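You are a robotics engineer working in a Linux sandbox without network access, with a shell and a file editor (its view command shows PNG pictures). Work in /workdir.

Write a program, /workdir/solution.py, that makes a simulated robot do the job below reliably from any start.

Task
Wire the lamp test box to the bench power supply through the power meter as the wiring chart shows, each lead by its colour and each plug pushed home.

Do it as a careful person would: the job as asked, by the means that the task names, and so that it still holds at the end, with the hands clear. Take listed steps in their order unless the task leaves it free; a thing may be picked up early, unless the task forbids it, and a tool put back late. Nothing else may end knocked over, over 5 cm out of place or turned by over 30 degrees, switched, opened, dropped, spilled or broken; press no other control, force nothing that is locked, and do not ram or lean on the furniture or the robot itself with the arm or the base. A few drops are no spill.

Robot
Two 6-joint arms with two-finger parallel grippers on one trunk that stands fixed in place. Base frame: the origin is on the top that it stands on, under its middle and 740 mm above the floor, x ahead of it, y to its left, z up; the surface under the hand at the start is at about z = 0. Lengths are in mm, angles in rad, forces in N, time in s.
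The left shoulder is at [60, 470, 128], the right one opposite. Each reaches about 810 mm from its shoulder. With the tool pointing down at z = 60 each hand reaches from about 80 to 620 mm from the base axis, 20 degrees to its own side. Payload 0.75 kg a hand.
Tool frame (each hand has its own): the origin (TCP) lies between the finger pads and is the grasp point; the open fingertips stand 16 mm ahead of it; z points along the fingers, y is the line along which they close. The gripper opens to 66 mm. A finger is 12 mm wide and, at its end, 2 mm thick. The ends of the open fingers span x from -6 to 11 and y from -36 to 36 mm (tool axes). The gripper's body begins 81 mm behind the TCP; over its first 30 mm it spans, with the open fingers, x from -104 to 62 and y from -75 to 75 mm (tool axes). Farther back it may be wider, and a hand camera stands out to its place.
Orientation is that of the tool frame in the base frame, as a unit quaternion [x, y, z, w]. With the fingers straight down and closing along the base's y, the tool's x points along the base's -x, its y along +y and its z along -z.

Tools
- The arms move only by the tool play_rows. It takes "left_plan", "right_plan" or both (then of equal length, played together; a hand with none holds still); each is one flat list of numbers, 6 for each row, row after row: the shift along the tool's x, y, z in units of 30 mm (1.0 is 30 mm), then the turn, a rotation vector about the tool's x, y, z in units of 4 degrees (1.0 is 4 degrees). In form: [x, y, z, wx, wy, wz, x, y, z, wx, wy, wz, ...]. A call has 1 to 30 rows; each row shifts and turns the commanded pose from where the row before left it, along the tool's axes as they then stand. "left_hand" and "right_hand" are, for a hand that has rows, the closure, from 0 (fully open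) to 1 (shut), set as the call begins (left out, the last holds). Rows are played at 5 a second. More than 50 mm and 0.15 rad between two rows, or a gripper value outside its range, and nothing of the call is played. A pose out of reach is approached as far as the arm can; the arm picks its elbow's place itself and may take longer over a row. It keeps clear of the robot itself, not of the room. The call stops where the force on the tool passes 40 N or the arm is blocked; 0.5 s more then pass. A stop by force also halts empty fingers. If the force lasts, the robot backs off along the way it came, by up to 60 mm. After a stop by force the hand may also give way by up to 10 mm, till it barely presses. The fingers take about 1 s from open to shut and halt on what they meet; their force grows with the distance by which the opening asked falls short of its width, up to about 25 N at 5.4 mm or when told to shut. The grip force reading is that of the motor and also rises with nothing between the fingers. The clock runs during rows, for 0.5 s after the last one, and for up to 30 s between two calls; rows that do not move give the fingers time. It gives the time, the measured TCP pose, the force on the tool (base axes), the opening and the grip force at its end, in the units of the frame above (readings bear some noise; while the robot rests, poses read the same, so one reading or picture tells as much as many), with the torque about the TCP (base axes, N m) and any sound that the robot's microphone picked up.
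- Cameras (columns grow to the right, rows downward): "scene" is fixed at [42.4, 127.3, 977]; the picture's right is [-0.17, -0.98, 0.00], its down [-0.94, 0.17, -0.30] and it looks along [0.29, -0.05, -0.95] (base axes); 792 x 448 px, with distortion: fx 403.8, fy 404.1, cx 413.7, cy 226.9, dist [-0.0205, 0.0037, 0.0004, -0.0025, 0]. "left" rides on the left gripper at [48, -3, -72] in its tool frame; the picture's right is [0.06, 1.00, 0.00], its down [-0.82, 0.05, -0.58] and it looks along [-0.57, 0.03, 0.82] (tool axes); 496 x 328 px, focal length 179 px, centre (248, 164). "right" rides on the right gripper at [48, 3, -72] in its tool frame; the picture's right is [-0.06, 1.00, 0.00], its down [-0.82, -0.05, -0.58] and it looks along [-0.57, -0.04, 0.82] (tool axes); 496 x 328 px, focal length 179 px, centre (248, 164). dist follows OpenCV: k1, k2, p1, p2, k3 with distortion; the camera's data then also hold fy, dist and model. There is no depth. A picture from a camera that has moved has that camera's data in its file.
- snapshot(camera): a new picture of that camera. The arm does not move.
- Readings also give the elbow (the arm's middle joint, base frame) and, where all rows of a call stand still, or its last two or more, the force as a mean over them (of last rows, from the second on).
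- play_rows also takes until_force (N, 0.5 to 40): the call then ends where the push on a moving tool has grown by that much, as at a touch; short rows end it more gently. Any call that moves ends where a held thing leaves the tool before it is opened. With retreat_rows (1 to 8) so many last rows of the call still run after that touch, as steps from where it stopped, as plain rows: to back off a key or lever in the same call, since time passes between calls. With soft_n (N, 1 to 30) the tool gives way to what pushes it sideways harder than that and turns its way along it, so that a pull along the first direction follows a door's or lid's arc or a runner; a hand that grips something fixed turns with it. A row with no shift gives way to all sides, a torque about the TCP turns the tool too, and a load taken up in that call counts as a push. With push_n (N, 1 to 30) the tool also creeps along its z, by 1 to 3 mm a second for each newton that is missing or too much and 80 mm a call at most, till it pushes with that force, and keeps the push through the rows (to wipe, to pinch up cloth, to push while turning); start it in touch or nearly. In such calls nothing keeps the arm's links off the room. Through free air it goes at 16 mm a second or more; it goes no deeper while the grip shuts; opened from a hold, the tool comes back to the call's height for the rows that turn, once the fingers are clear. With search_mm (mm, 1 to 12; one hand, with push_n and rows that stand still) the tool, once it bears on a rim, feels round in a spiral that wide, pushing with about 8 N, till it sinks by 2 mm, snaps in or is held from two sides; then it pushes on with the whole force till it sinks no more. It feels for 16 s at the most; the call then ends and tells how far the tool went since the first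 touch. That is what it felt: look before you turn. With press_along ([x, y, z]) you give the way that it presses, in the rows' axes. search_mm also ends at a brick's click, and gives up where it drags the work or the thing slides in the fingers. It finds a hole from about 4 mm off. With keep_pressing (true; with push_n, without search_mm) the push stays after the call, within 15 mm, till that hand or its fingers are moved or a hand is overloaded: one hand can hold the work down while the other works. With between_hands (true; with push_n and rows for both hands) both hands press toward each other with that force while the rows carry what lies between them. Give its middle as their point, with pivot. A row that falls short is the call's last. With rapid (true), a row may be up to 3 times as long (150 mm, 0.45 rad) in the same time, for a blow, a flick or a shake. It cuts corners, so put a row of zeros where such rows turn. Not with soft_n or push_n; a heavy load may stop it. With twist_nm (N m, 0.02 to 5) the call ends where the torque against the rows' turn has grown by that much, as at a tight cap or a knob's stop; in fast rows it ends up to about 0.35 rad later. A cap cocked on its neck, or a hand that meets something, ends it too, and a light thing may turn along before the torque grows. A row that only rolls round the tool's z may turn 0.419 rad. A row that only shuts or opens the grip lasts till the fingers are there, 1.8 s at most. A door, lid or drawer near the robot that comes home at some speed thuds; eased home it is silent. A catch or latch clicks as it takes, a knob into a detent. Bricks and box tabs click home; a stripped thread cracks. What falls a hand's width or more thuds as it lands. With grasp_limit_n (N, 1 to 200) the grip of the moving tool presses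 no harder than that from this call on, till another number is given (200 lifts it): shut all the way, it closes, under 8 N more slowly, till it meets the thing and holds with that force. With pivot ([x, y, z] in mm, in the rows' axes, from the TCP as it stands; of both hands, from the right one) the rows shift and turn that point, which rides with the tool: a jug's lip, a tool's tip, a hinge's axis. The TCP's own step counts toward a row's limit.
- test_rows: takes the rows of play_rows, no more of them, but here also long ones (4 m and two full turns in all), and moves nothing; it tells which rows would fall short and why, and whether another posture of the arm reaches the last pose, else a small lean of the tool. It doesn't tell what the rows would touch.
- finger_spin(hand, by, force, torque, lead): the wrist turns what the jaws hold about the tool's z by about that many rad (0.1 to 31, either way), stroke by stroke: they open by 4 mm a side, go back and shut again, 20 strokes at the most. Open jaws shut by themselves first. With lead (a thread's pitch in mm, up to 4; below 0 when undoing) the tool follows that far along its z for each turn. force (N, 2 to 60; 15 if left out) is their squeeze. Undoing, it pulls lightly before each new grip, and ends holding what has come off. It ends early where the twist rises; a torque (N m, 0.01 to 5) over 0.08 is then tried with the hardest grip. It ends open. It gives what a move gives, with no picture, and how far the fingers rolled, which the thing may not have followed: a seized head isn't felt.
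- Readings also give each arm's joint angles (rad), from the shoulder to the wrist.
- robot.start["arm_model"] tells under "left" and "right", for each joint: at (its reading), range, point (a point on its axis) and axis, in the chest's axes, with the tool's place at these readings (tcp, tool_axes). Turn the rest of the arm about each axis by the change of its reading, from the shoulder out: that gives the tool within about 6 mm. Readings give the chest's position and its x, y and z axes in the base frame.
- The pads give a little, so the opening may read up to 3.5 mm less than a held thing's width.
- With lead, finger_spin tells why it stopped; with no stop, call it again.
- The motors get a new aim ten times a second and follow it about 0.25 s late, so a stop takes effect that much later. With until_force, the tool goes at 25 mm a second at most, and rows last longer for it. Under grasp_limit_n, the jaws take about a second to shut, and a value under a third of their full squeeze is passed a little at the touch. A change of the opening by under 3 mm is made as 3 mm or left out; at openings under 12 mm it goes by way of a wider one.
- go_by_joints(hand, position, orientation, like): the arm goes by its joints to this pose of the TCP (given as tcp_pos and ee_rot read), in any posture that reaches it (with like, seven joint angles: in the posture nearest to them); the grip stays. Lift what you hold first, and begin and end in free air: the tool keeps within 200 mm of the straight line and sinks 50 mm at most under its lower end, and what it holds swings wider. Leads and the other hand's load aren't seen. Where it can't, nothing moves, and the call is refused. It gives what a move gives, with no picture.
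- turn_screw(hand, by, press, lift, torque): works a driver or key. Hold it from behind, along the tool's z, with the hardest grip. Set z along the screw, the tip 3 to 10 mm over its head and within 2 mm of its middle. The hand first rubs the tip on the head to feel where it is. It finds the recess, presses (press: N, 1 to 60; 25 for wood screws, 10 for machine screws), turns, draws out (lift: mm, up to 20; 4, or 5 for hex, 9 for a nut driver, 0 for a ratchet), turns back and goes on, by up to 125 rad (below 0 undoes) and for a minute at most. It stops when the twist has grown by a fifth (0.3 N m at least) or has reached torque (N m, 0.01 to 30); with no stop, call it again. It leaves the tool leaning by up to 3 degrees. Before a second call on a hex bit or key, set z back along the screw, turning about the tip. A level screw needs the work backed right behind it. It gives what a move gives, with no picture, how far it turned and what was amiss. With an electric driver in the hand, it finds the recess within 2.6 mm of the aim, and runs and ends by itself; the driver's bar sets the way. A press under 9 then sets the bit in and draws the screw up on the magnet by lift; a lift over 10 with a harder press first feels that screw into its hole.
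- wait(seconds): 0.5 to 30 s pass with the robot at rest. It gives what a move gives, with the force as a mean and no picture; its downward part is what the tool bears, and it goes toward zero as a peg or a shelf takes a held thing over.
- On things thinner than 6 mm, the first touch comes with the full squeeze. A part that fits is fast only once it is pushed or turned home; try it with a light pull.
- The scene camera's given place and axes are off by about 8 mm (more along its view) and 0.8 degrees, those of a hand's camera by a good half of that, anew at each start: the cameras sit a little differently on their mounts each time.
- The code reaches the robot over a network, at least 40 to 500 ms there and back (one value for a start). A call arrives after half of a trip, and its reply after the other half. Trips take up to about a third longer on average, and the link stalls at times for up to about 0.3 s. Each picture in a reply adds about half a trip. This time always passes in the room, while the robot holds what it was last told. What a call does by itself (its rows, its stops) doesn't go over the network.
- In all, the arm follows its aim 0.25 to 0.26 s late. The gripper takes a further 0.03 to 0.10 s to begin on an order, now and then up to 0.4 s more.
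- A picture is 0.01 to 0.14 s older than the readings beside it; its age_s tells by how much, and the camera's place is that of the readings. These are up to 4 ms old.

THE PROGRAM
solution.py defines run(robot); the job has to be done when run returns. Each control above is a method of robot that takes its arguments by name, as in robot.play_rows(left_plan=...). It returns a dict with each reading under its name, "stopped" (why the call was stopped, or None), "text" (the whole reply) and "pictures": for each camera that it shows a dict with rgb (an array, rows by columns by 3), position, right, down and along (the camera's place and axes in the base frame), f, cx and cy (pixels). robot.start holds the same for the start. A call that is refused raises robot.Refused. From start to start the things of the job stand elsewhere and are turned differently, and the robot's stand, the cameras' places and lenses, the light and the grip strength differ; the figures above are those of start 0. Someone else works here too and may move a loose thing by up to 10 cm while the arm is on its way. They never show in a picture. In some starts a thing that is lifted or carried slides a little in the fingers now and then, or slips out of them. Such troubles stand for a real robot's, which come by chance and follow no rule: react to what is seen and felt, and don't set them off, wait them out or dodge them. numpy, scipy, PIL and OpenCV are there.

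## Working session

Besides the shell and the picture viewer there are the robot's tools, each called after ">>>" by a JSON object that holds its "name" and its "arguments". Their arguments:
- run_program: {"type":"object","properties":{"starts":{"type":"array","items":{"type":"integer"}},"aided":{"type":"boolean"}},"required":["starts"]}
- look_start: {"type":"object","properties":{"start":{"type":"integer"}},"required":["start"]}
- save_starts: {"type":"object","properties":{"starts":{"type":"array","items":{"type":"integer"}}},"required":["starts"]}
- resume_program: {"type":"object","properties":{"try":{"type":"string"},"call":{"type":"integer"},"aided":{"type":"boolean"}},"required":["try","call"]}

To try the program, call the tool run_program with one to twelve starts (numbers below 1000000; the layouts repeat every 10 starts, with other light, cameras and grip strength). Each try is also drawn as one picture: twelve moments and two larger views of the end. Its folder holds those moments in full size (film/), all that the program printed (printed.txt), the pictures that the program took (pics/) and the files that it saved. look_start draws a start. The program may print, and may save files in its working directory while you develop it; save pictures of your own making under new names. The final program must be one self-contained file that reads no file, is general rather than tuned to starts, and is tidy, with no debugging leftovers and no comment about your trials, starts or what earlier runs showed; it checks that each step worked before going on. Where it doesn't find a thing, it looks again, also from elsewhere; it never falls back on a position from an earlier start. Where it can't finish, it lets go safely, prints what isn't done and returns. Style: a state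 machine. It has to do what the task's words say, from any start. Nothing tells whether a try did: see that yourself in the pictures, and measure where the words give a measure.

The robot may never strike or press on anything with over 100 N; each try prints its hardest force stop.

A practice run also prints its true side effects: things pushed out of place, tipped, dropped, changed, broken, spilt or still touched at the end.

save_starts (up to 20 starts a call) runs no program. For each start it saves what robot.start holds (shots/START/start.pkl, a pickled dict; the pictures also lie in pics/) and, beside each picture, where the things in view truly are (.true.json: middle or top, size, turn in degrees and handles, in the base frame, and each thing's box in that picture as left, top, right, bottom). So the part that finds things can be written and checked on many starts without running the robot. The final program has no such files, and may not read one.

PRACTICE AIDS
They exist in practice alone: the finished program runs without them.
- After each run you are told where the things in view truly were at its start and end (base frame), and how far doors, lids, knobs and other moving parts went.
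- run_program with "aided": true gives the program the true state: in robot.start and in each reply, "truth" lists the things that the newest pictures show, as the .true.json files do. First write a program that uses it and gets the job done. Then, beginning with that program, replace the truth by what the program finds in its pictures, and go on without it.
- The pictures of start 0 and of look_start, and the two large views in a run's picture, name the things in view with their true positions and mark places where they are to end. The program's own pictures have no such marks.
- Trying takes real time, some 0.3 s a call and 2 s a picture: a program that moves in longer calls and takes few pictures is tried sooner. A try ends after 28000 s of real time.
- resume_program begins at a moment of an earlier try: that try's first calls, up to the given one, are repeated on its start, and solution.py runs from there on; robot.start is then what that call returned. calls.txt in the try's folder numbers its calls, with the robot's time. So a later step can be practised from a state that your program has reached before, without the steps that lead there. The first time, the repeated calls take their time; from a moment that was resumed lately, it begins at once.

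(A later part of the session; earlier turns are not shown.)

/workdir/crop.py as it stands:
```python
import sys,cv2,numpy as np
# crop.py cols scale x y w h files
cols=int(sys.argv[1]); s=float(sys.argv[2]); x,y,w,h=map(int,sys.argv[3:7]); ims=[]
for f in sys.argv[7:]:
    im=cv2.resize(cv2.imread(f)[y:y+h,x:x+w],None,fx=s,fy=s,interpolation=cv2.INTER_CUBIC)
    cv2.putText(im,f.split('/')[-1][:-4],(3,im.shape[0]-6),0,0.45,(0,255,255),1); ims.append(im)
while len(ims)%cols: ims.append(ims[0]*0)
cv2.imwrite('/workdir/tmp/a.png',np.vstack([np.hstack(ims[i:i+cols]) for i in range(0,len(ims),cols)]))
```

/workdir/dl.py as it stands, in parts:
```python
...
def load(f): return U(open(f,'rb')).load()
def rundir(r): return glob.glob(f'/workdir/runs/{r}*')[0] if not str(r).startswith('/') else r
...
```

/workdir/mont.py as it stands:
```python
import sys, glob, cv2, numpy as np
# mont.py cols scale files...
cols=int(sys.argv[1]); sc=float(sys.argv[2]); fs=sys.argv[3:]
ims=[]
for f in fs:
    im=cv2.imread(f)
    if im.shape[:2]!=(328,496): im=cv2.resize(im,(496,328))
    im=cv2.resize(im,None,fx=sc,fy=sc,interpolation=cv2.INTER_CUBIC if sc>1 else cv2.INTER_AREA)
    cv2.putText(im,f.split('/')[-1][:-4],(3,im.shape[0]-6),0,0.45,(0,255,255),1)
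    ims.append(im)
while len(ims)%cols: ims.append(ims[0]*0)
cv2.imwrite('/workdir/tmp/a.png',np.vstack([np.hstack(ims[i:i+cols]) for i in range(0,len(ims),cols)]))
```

View /workdir/tmp/a.png

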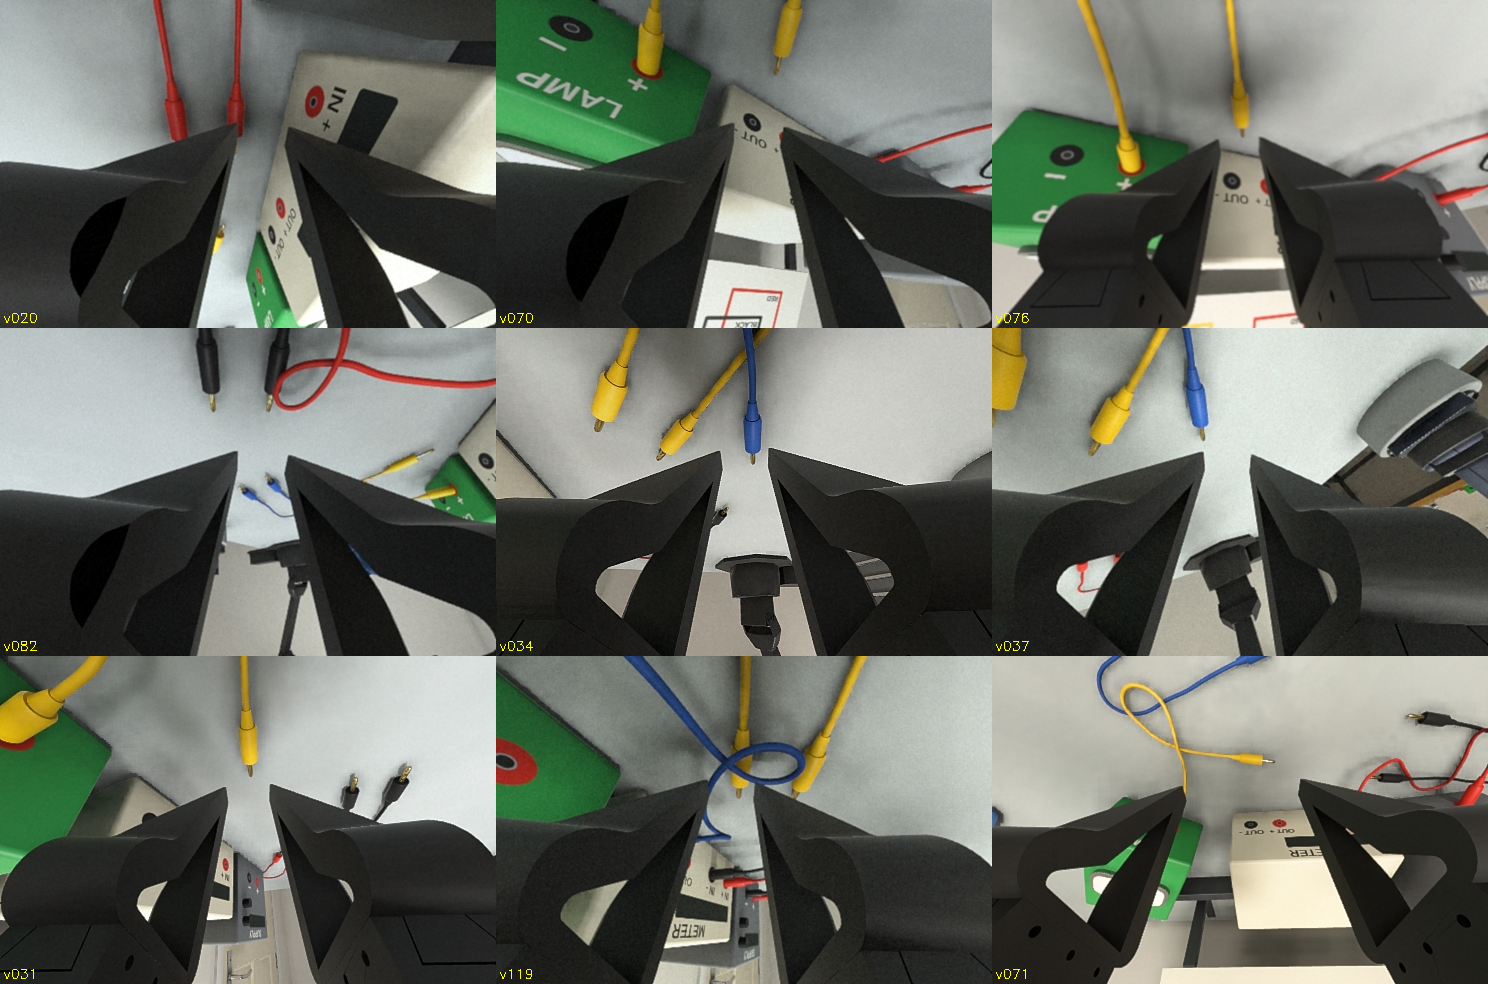

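```bash
cd /workdir && for r in 22 13 17 15; do grep -B3 "TROUBLE pick something" runs/021_start$r/log.txt | grep -E "^ +\. |moved" | head -4 | cut -c1-250; done; echo; grep -A14 "== enter call 17[0-9]" runs/021_start15/log.txt | cut -c1-200;  grep -A14 "== enter call 21[0-9]" runs/021_start11/log.txt | cut -c1-200
```

```text
      . 89 r [312.8 -28.9  49. ] lead [-3  9  7  5 -5 -4] F [0.3 0.8 2.9] w 23.2
           moved [  0  42  34  21 -79 -27] miss [ -2 -11  -6   5   9  -8] [0.9 1.  6.9] q [ 1.02  0.4   1.71  0.1   0.65 -0.32]
      . 106 r [258.7  52.6  48.6] lead [  7 -10  25  27 -22 -16] F [0.4 1.6 3.1] w 23.6
           moved [ 22  23  35  41 -87 -13] miss [ -3   5 -29  -3  12   6] [3.9 4.8 6.5] q [ 1.12  0.63  1.31  0.35  0.94 -1.06]
      . 117 l [259.9  49.3  50.3] lead [ -4  -3  20   8  -5 -12] F [ 1.4 -2.4  3.2] w 23.2
           moved [ -1  21  68  -7 -87 -26] miss [  1 -13  -2  -2   1   5] [ 0.8 -1.2  6.4] q [0.98 0.82 0.99 0.33 1.86 2.88]
      . 221 l [310.6  49.6  57.5] lead [ 51  53  77  23  -3 -30] F [ 0.4 -0.9  2.9] w 23.5
           moved [ 11  36  80 -13 -94  33] miss [-11 -13 -37  -1   5  -4] [ 8.7 -6.7 15.4] q [ 1.19  0.68  1.18 -0.39  1.48  2.18]
      . 231 l [309.5  49.7  57.1] lead [ 57  53  75  16  -2 -29] F [-0.3 -1.3  2.4] w 23.1
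           moved [ 11  38  72 -19 -86  42] miss [-11 -13 -35   3   2   0] [ 8.  -7.  14.9] q [ 1.19  0.68  1.18 -0.38  1.48  2.18]
      . 253 r [352.6  19.8  54. ] lead [ -5   3  13  -2 -13   1] F [-2.6 -1.8  1.9] w 22.7
           moved [ -5  43   1 -21 -52   4] miss [  2 -22  -1   3  13  -7] [-1.   0.2 11.9] q [ 1.1   0.61  1.32 -0.28  0.91  0.78]
      . 398 r [354.5  24.1  48.3] lead [-7  8 10  5 -3  2] F [-0.2  0.7  2.2] w 23.5
           moved [-14  26  43   3 -91  12] miss [  0   3 -24   2   2   2] [2.6 5.5 6.2] q [ 1.1   0.63  1.3  -0.29  0.9   0.79]

== enter call 170 t 296.4 real 313
      . 171 r [382.  -50.9  52.3] lead [ -5  -6 -13  24   2 -20] F [-6.5 -6.4 -0.5] w 10.5
           moved [-13  13 -21  17   5 -28] miss [ 4 -1 -3 -1  5  7] [-1.2  1.5  1.5] q [ 0.93  0.42  1.67 -0.11  0.59  1.07]
      . 172 r [387.4 -51.3  51.8] lead [-53 -11 -14  10 -13 -10] F [-12.44  -4.94  -0.17] w 10.5
entered -3.3>-8.6 1.2
== push_home call 172 t 300.7 real 318
      . 173 r [390.6 -51.4  51.4] lead [-103   -7  -29  -12  -18   -9] F [-25.07  -8.12   0.77] w 10.5
pushed 16 [-11.7   1.1] []
      . 174 r [392.8 -51.8  51.2] lead [-129  -12  -26  -22  -26   -1] F [-26.74  -5.82  -0.97] w 10.5 stopped in row 7 (right hand): the arm was blocked; the commanded pose is now the measured one
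pushed 21 [-13.9   0.8] []
      . 175 r [394.3 -51.   51.5] lead [-156   -7  -17  -49  -22    7] F [-19.82   5.8   -0.7 ] w 10.5 stopped in row 7 (right hand): the arm was blocked; the commanded pose is now the measured one
pushed 26 [-15.5   1.5] []
      . 176 r [394.8 -51.7  50.4] lead [-183  -10  -21  -59  -25   11] F [-2.  -3.8  0. ] w 10.5 stopped in row 6 (right hand): the arm was blocked; the commanded pose is now the measured one
pushed 31 [-16.    1.3] []
TROUBLE push_home the plug does not go home
== enter call 212 t 320.0 real 363
      . 213 l [375.3  82.4  51.8] lead [-3 -4 -5 14 -3 -7] F [-4.4  6.3 -0.7] w 10.6
           moved [ -9  10 -14   3   3 -15] miss [ 2 -7  8 -1 -3 -3] [-1.5  0.4  1.1] q [ 1.03  0.44  1.62 -0.5   0.9   1.3 ]
      . 214 l [383.2  82.7  51.4] lead [-38 -11  -4 -13  -7   4] F [-9.5   3.14 -2.22] w 10.6
entered -3.0>-10.8 0.7
== push_home call 214 t 323.7 real 368
      . 215 l [386.8  82.1  51.9] lead [-88  -8 -15 -32 -14  -2] F [-20.41   6.26   0.1 ] w 10.6
pushed 16 [-14.4   0.6] []
      . 216 l [389.6  82.   52. ] lead [-109  -12  -13  -44  -13    2] F [-22.2    1.26  -1.36] w 10.6
pushed 21 [-17.3   0.8] []
      . 217 l [391.2  81.9  51.7] lead [-133  -15  -15  -56  -11    3] F [-27.05  -0.21  -1.24] w 10.6 heard: snap stopped in row 7 (left hand): the arm was blocked; the commanded pose is now the meas
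pushed 26 [-18.9   0.6] ['heard: snap']
== release call 217 t 329.7 real 377
      . 218 l [391.2  81.9  51.7] lead [0 0 0 0 0 0] F [ 0.74 -1.6   0.33] w 10.6
      . 219 l [391.8  82.   52. ] lead [ 0  0  0  4  0 -1] F [ 0.75 -0.55  0.34] w 19.6
```

```bash
cd /workdir && R=runs/021_start; python mont.py 3 1.0 ${R}17/v019.png ${R}17/v029.png ${R}17/v031.png ${R}11/v080.png ${R}11/v082.png ${R}11/v083.png ${R}11/v084.png ${R}11/v093.png ${R}16/v056.png; python sm.py 021_start11 021_start13 021_start15| cut -c1-90 | grep -v "T:" 
```

```text
##### 021_start11
@40 v019 red L supply0 [311 251] lean 0 MISS[2.1 1.2 -1.9]0.3>-5.5 E-10 P31
@90 v035 red L meter0 [350 277] lean 8 E-11 P16
@123 v045 blue L lamp1 for R [344 141] lean -4 lay [230 76 6] 75
@141 v049 blue R lamp1 [254 72] lean 0 E-12 P16
@185 v059 blue L meter3 [245 62] lean 24 E-11 {217:heard: snap  7 : arm was blocked; comma
@222 v070 yellow R lamp0 [361 33] lean -20 E-12 P16
@265 v080 yellow L meter2 [307 53] lean -4 {279:topped in row 1 : force on tool passed i} 
@334 v104 black L supply1 [269 218] lean 0 {337:heard: thud, thud} backs out E-12 P16
##### 021_start13
@40 v019 blue L lamp1 for R [355 198] tilt 12 lean -12 lay [230 78 6] 75
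@58 v023 blue R lamp1 [258 71] lean 0 E-10 P16
@134 v041 blue R meter3 for L [251 54] lean 0 lay [230 50 6] 75
@154 v045 blue L meter3 [231 44] lean -20 E-11 P16
@190 v055 red L supply0 [345 300] lean 12 E-11 P16
@223 v065 red L meter0 [348 268] lean 4 E-11 P16
@258 v076 black L supply1 [280 188] lean 0 E-11 P21
@292 v086 black L meter1 [239 190] lean 0 E-11 P16
@388 v120 yellow R lamp0 for R [337 58] lean 0 lay [230 31 6] 60 {406:heard: pop}
@448 v138 yellow R lamp0 [232 48] lean 0 E-11 P16
@492 v148 yellow L meter2 [316 138] lean 0 E-12 P16
##### 021_start15
@47 v021 red L supply0 for L [333 139] tilt 12 lean 4 lay [230 172 6] -90
@71 v028 red L supply0 [228 175] lean 0 E-11 P16
@104 v038 red L meter0 [320 242] lean 8 E-10 P21
@138 v048 yellow R lamp0 [363 -6] lean -12 E-9 {174:7 : arm was blocked; commanded pose is
@187 v058 yellow R lamp0 [325 -75] lean 0 E-11 P21
@335 v107 blue R lamp1 for R [201 77] lean 0 lay [200 31 6] 90
```

View /workdir/tmp/a.png

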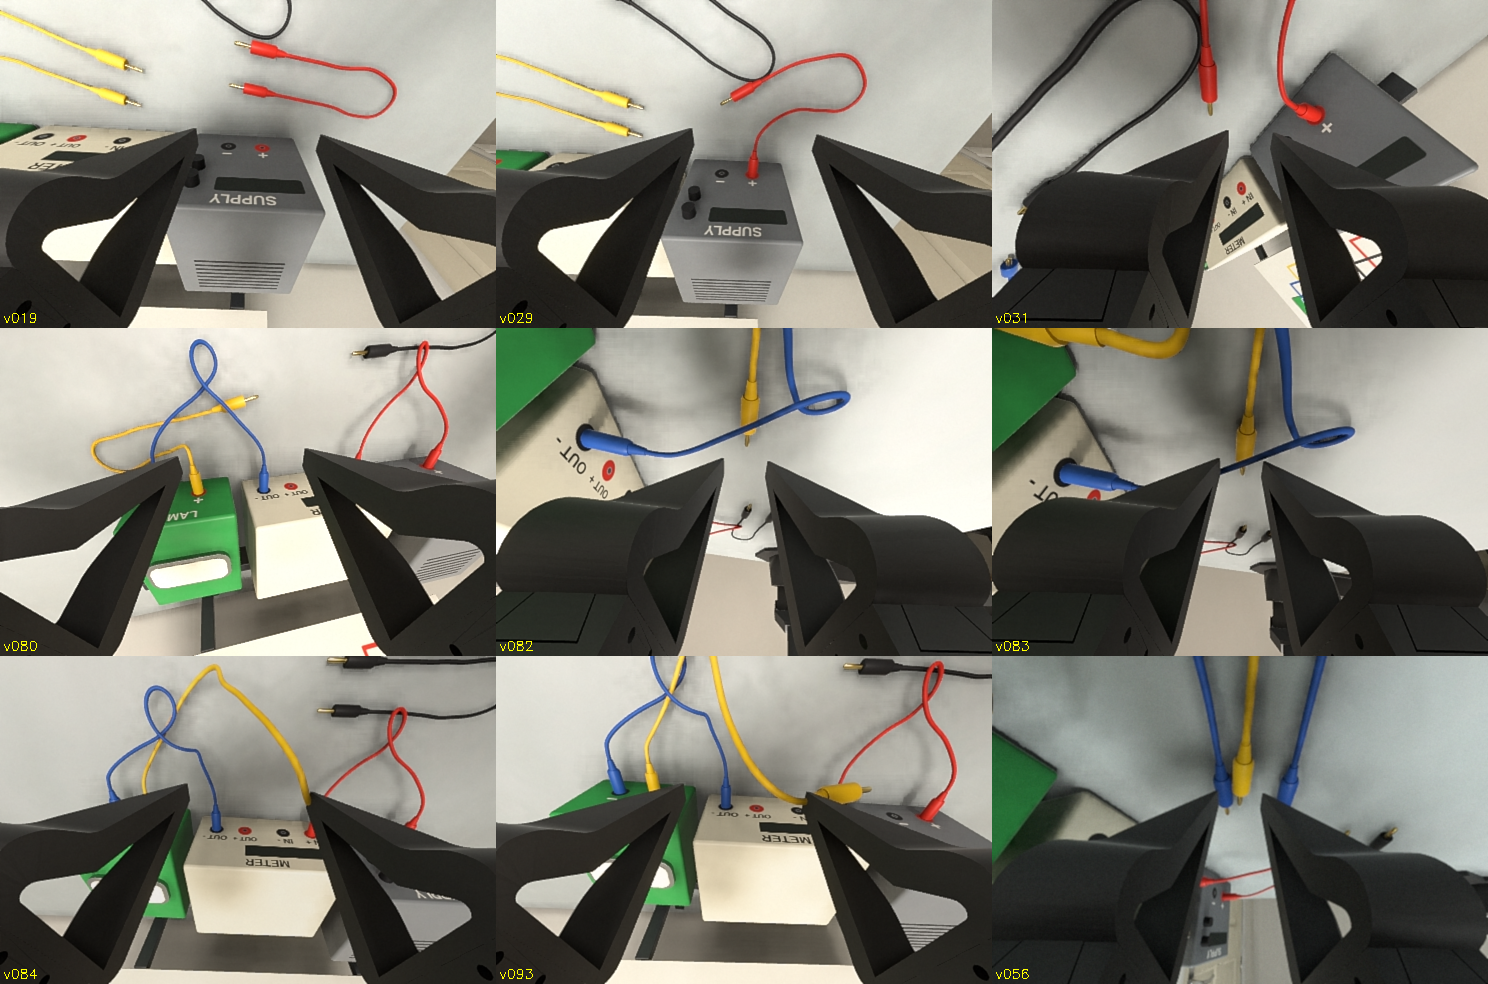

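```bash
cd /workdir && awk '/== pick call 26[5-9]/,/== next_lead/' runs/021_start11/log.txt | grep -v moved | cut -c1-170 | tail -19; for r in 13 16 19 18 15 11; do grep -B1 -m1 "^found" runs/021_start$r/log.txt | tr '\n' ' ' | cut -c1-200; echo; done; R=runs/021_start; python crop.py 3 1.5 60 0 340 220 ${R}13/v019.png ${R}13/v011.png ${R}16/v011.png ${R}16/v012.png ${R}19/v011.png ${R}19/v012.png
```

```text
      . 271 l [309.9  44.2  44. ] lead [-6  8  4  7  3  4] F [ 0.8 -1.3  2.1] w 23.2
      * 272 v083 left
plug [309.   50.8   6. ] 101.2 0.85 clutter 0.1
      . 273 l [310.3  44.1  25.9] lead [ 2 11 10  6 -1  4] F [ 1.2 -1.7  3.8] w 23.5
      . 274 l [311.3  46.   22.1] lead [ 5  7 15  9 -5  3] F [1.4 0.2 5.2] w 23.5
      . 275 l [311.8  45.6  18.1] lead [ 9  6 19 14 -7  3] F [ 3.5 -5.8  8. ] w 23.0
      . 276 l [312.1  45.7  18.2] lead [ 3  4  7  7 -2  1] F [0.4 1.3 3.4] w 23.0
      . 277 l [315.1  47.   18.1] lead [ 8  4  7 11  0  1] F [1.31 0.59 1.93] w 15.6
      . 278 l [315.   47.3  17.6] lead [14 11 20 21 -7  4] F [ 4.1 -2.7  9.3] w 15.4
touch err [ 5.7  2.5 -1. ]
      . 279 l [317.8  49.3  20.6] lead [ 19  16  20  26 -12   4] F [ 2.05 -2.7   9.23] w 2.3 stopped in row 1 (left hand): the force on the tool passed its limit at 40 N 
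      . 280 l [317.8  49.3  20.6] lead [0 0 0 0 0 0] F [-2.23  5.67  1.75] w 2.3
in hand [  3.3   9.5 -13.9] w 2.3
TROUBLE pick the fingers did not close on the yellow plug alone
== recover call 280 t 432.1 real 505
      . 281 l [318.6  49.8  20.6] lead [2 0 0 0 0 0] F [-2.08  5.14  2.17] w 2.3
      . 282 l [320.   50.6  20.8] lead [4 0 0 3 0 0] F [ 1.53 -2.34  1.91] w 23.2
      . 283 l [318.7  50.8  80.4] lead [ -2 -20 -18  -3  11  -6] F [-0.3 -0.4 -3.5] w 23.2
== next_lead call 283 t 437.8 real 520
      * 40 v019 left found blue [(array([315., 198.,   6.]), 89, 0.96, 0.0), (array([355., 198.,   6.]), 89, 0.93, 0.0)] 

      * 40 v019 left found red [(array([308., 289.,   6.]), -54, 0.97, 0.0), (array([340., 313.,   6.]), -54, 0.98, 0.0)] 

      * 86 v041 left found red [(array([301.,  85.,   6.]), -107, 1.0, 0.0), (array([340.,  74.,   6.]), -107, 0.99, 0.0)] 

      * 40 v019 left found black [(array([244., 332.,   6.]), -95, 0.94, 0.17)] 

      * 40 v019 left found red [(array([333., 140.,   6.]), -87, 1.01, 0.0), (array([373., 142.,   6.]), -87, 1.02, 0.0)] 

      * 40 v019 left found red [(array([311., 251.,   6.]), -87, 0.98, 0.0), (array([351., 253.,   6.]), -87, 0.9, 0.0)] 
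```

View /workdir/tmp/a.png

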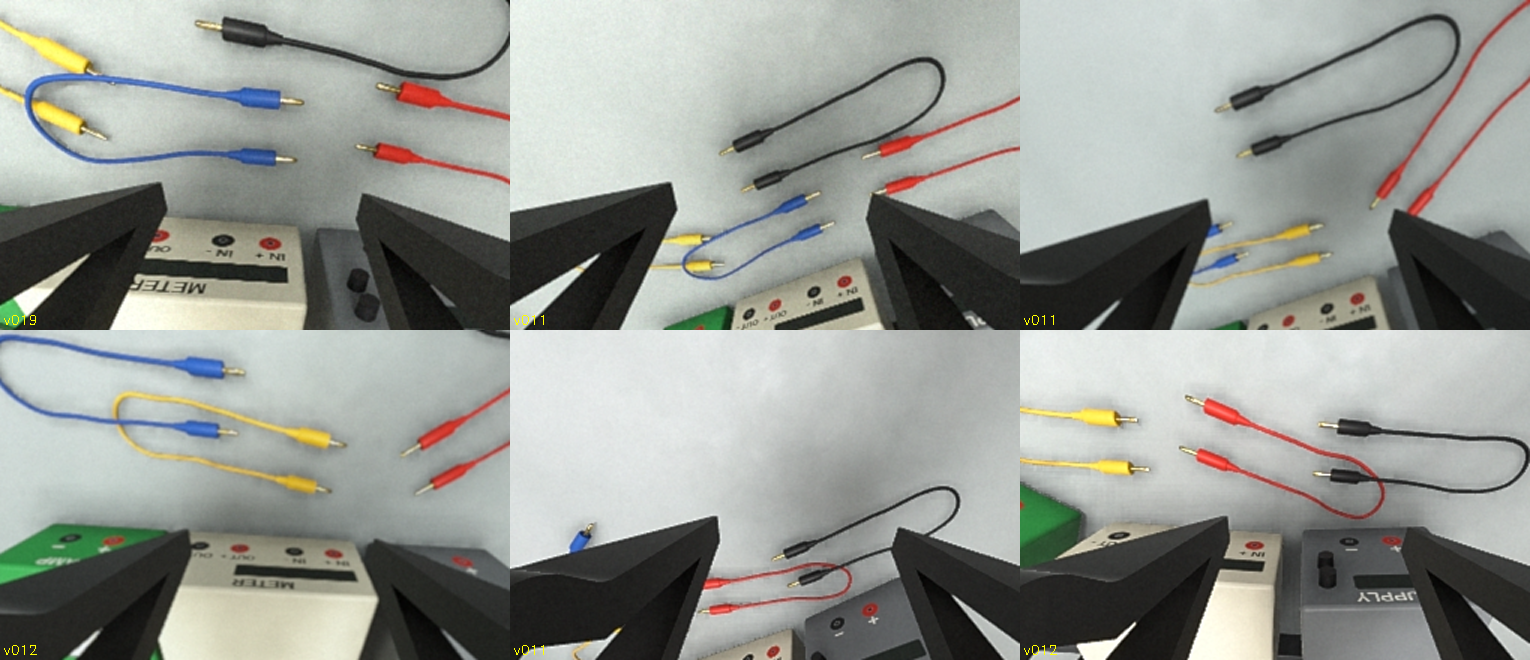

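```bash
cd /workdir && grep "^chart\|^calib\|^mount" runs/021_start19/log.txt | cut -c1-120; awk '/== hold_lamp/,/== next_lead/' runs/021_start19/log.txt | grep -v "moved\|collar\|true plug\|\* " | cut -c1-150 | head -40; cat > t15.py <<'E'
from dl import *
import sys
r=sys.argv[1]
for n in range(int(sys.argv[2]),int(sys.argv[3])):
    print(n,[(t['centre'][:2],t['yaw']) for t in load(f'{rundir(r)}/v{n:03d}.pkl')['truth'] if sys.argv[4] in t['name']],end=' ')
E
python t15.py 021_start19 60 73 lamp
```

```text
mount right [ 47.9   1.9 -79. ] 0.1
mount left [ 47.5  -8.5 -76.3] 0.1
calib1 40 0.37
calib2 64 [9, 10, 9, 9, 4, 11, 9, 2] 0.27 [-0.5 -0.1 -0.   1.6  0.6 -0.4 -0.1  0.5 -0.2] [-0.8 -0.6  1.1  2.2 -0.1 -2.1 
chart 0.31 [ 73 138] red black red black yellow blue yellow blue
mount right [ 47.9   1.9 -79. ] 0.1
mount left [ 47.5  -8.5 -76.3] 0.1
calib1 48 0.37
calib2 69 [10, 9, 11, 10, 4, 11, 9, 2] 0.29 [-0.5 -0.6  0.6  1.6  0.2 -0.2 -0.   0.5  0. ] [-0.7 -0.8  1.1  2.3 -0.3 -2.
chart 0.28 [ 72 143] red black red black yellow blue yellow blue
chart 0.33 [ 73 139] red black red black yellow blue yellow blue
== hold_lamp call 170 t 267.5 real 303
hold 31 [ 409. -104.  103.  -75.   43.  -30.]
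      . 171 l [ 407.2 -104.7  120.2] lead [  8  -8  17  16 -13  -8] F [-7.96  9.14 -0.59] w 0.0
      . 172 l [ 405.9 -105.4  103.4] lead [ -4 -29  22  15  -8 -12] F [ 11.6 -11.6  -0.6] w 0.0
      . 173 l [ 409.1 -102.2  105.2] lead [ -2 -32  -2   8  -2  -1] F [ 0.5 -0.9 -3.9] w 0.0
      . 174 l [ 410.2 -103.5  112.9] lead [  6 -31   3   6  -5  -4] F [ 4.6 -4.2 -3.1] w 0.0
      . 175 l [ 410.8 -103.5  106.1] lead [  8 -10  21  10  -8  -4] F [ 3.5 -2.7  1.6] w 0.0
      . 176 l [ 405.9 -105.7  103.8] lead [ 39  55  67 -42   6 -12] F [10.08 -4.63 27.89] w 0.0
holding [-3.1 -2.   1.3] [10.08 -4.63 27.89]
== line_up call 176 t 279.7 real 313
      . 177 r [329.8 -81.6  46.3] lead [ -6 -12   4   7  -4  -7] F [ 1.7  4.6 -3.5] w 10.4
   tip error [20.9  3.5  1.4]
      . 179 r [341.2 -84.4  51.6] lead [ -4 -13  -8   8   0  -7] F [ 0.4 -0.9 -2.6] w 10.4
   tip error [10.4 -1.  -1.8]
      . 181 r [344.1 -87.3  52.4] lead [ -7 -11  -8  13  -2 -22] F [-1.9 -1.1 -4. ] w 10.4
   tip error [ 6.6  0.7 -2. ]
      . 183 r [348.1 -88.1  53.4] lead [-4  7 -6 -4 -4 -1] F [-4.5 -4.2  0.6] w 10.4
   tip error [ 3.  -0.9 -3. ]
== enter call 184 t 286.6 real 324
      . 185 r [352.8 -89.8  49.1] lead [-10   4  -6   7   2 -10] F [-2.8 -2.2  1.4] w 10.4
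      . 186 r [356.8 -92.6  48.3] lead [-63   3  -9 -10   3  -9] F [-12.04  -0.21   1.91] w 10.4
entered -2.1>-6.9 2.2
== push_home call 186 t 290.4 real 330
      . 187 r [360.5 -94.7  49. ] lead [-120    5  -10  -40    0    0] F [-22.36   2.56   2.85] w 10.4
pushed 16 [-11.    1.8] []
      . 188 r [360.3 -94.4  49. ] lead [-154    5  -11  -45    2    1] F [-0.2  0.7  4.9] w 10.4 stopped in row 4 (right hand): the arm was blocked; t
pushed 21 [-10.7   1.8] []
      . 189 r [ 391.4 -120.2   50.8] lead [-101   -1   -4  -41    7   20] F [-15.51   8.38  -0.78] w 10.4 heard: snap
pushed 26 [-50.8   9.7] ['heard: snap']
== release call 189 t 295.8 real 337
      . 190 r [ 391.3 -120.    50. ] lead [-1 -2  0  4  1 -2] F [1.7 2.2 1.1] w 10.4
      . 191 r [ 391.4 -120.9   49.3] lead [ 0 -2 -3  9  3 -7] F [1.13 0.59 0.37] w 20.1
      . 192 r [ 373.7 -133.6   80.1] lead [  4 -13   7  -3   2   1] F [ 4.1  4.3 -2.5] w 20.2
      . 193 l [429.  -99.2 155.2] lead [ 38  47  25 -47  17   1] F [-0.2 -1.1 -3.7] w 0.0
      . 194 l [445.  -83.3 259.3] lead [ 48  83 -24 -68  39  28] F [-4.3  2.9 -4.5] w 0.0
      . 195 l [259.8 406.5 213. ] lead [ 128   89  -64 -124   60   70] F [ 3.64 -1.73  1.99] w 0.0
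== next_lead call 195 t 308.0 real 347
60 [([443.0, -154.0], -117.0)] 61 [([443.0, -154.0], -117.0)] 62 [([443.0, -154.0], -117.0)] 63 [([443.0, -154.0], -117.0)] 64 [([443.0, -154.0], -117.0)] 65 [([443.0, -154.0], -117.0)] 66 [([442.0, -152.0], -118.0)] 67 [([442.0, -152.0], -118.0)] 68 [([442.0, -152.0], -118.0)] 69 [([442.0, -152.0], -118.0)] 70 [([442.0, -152.0], -118.0)] 71 [([466.0, -175.0], -119.0)] 72 [([466.0, -175.0], -119.0)] 
```

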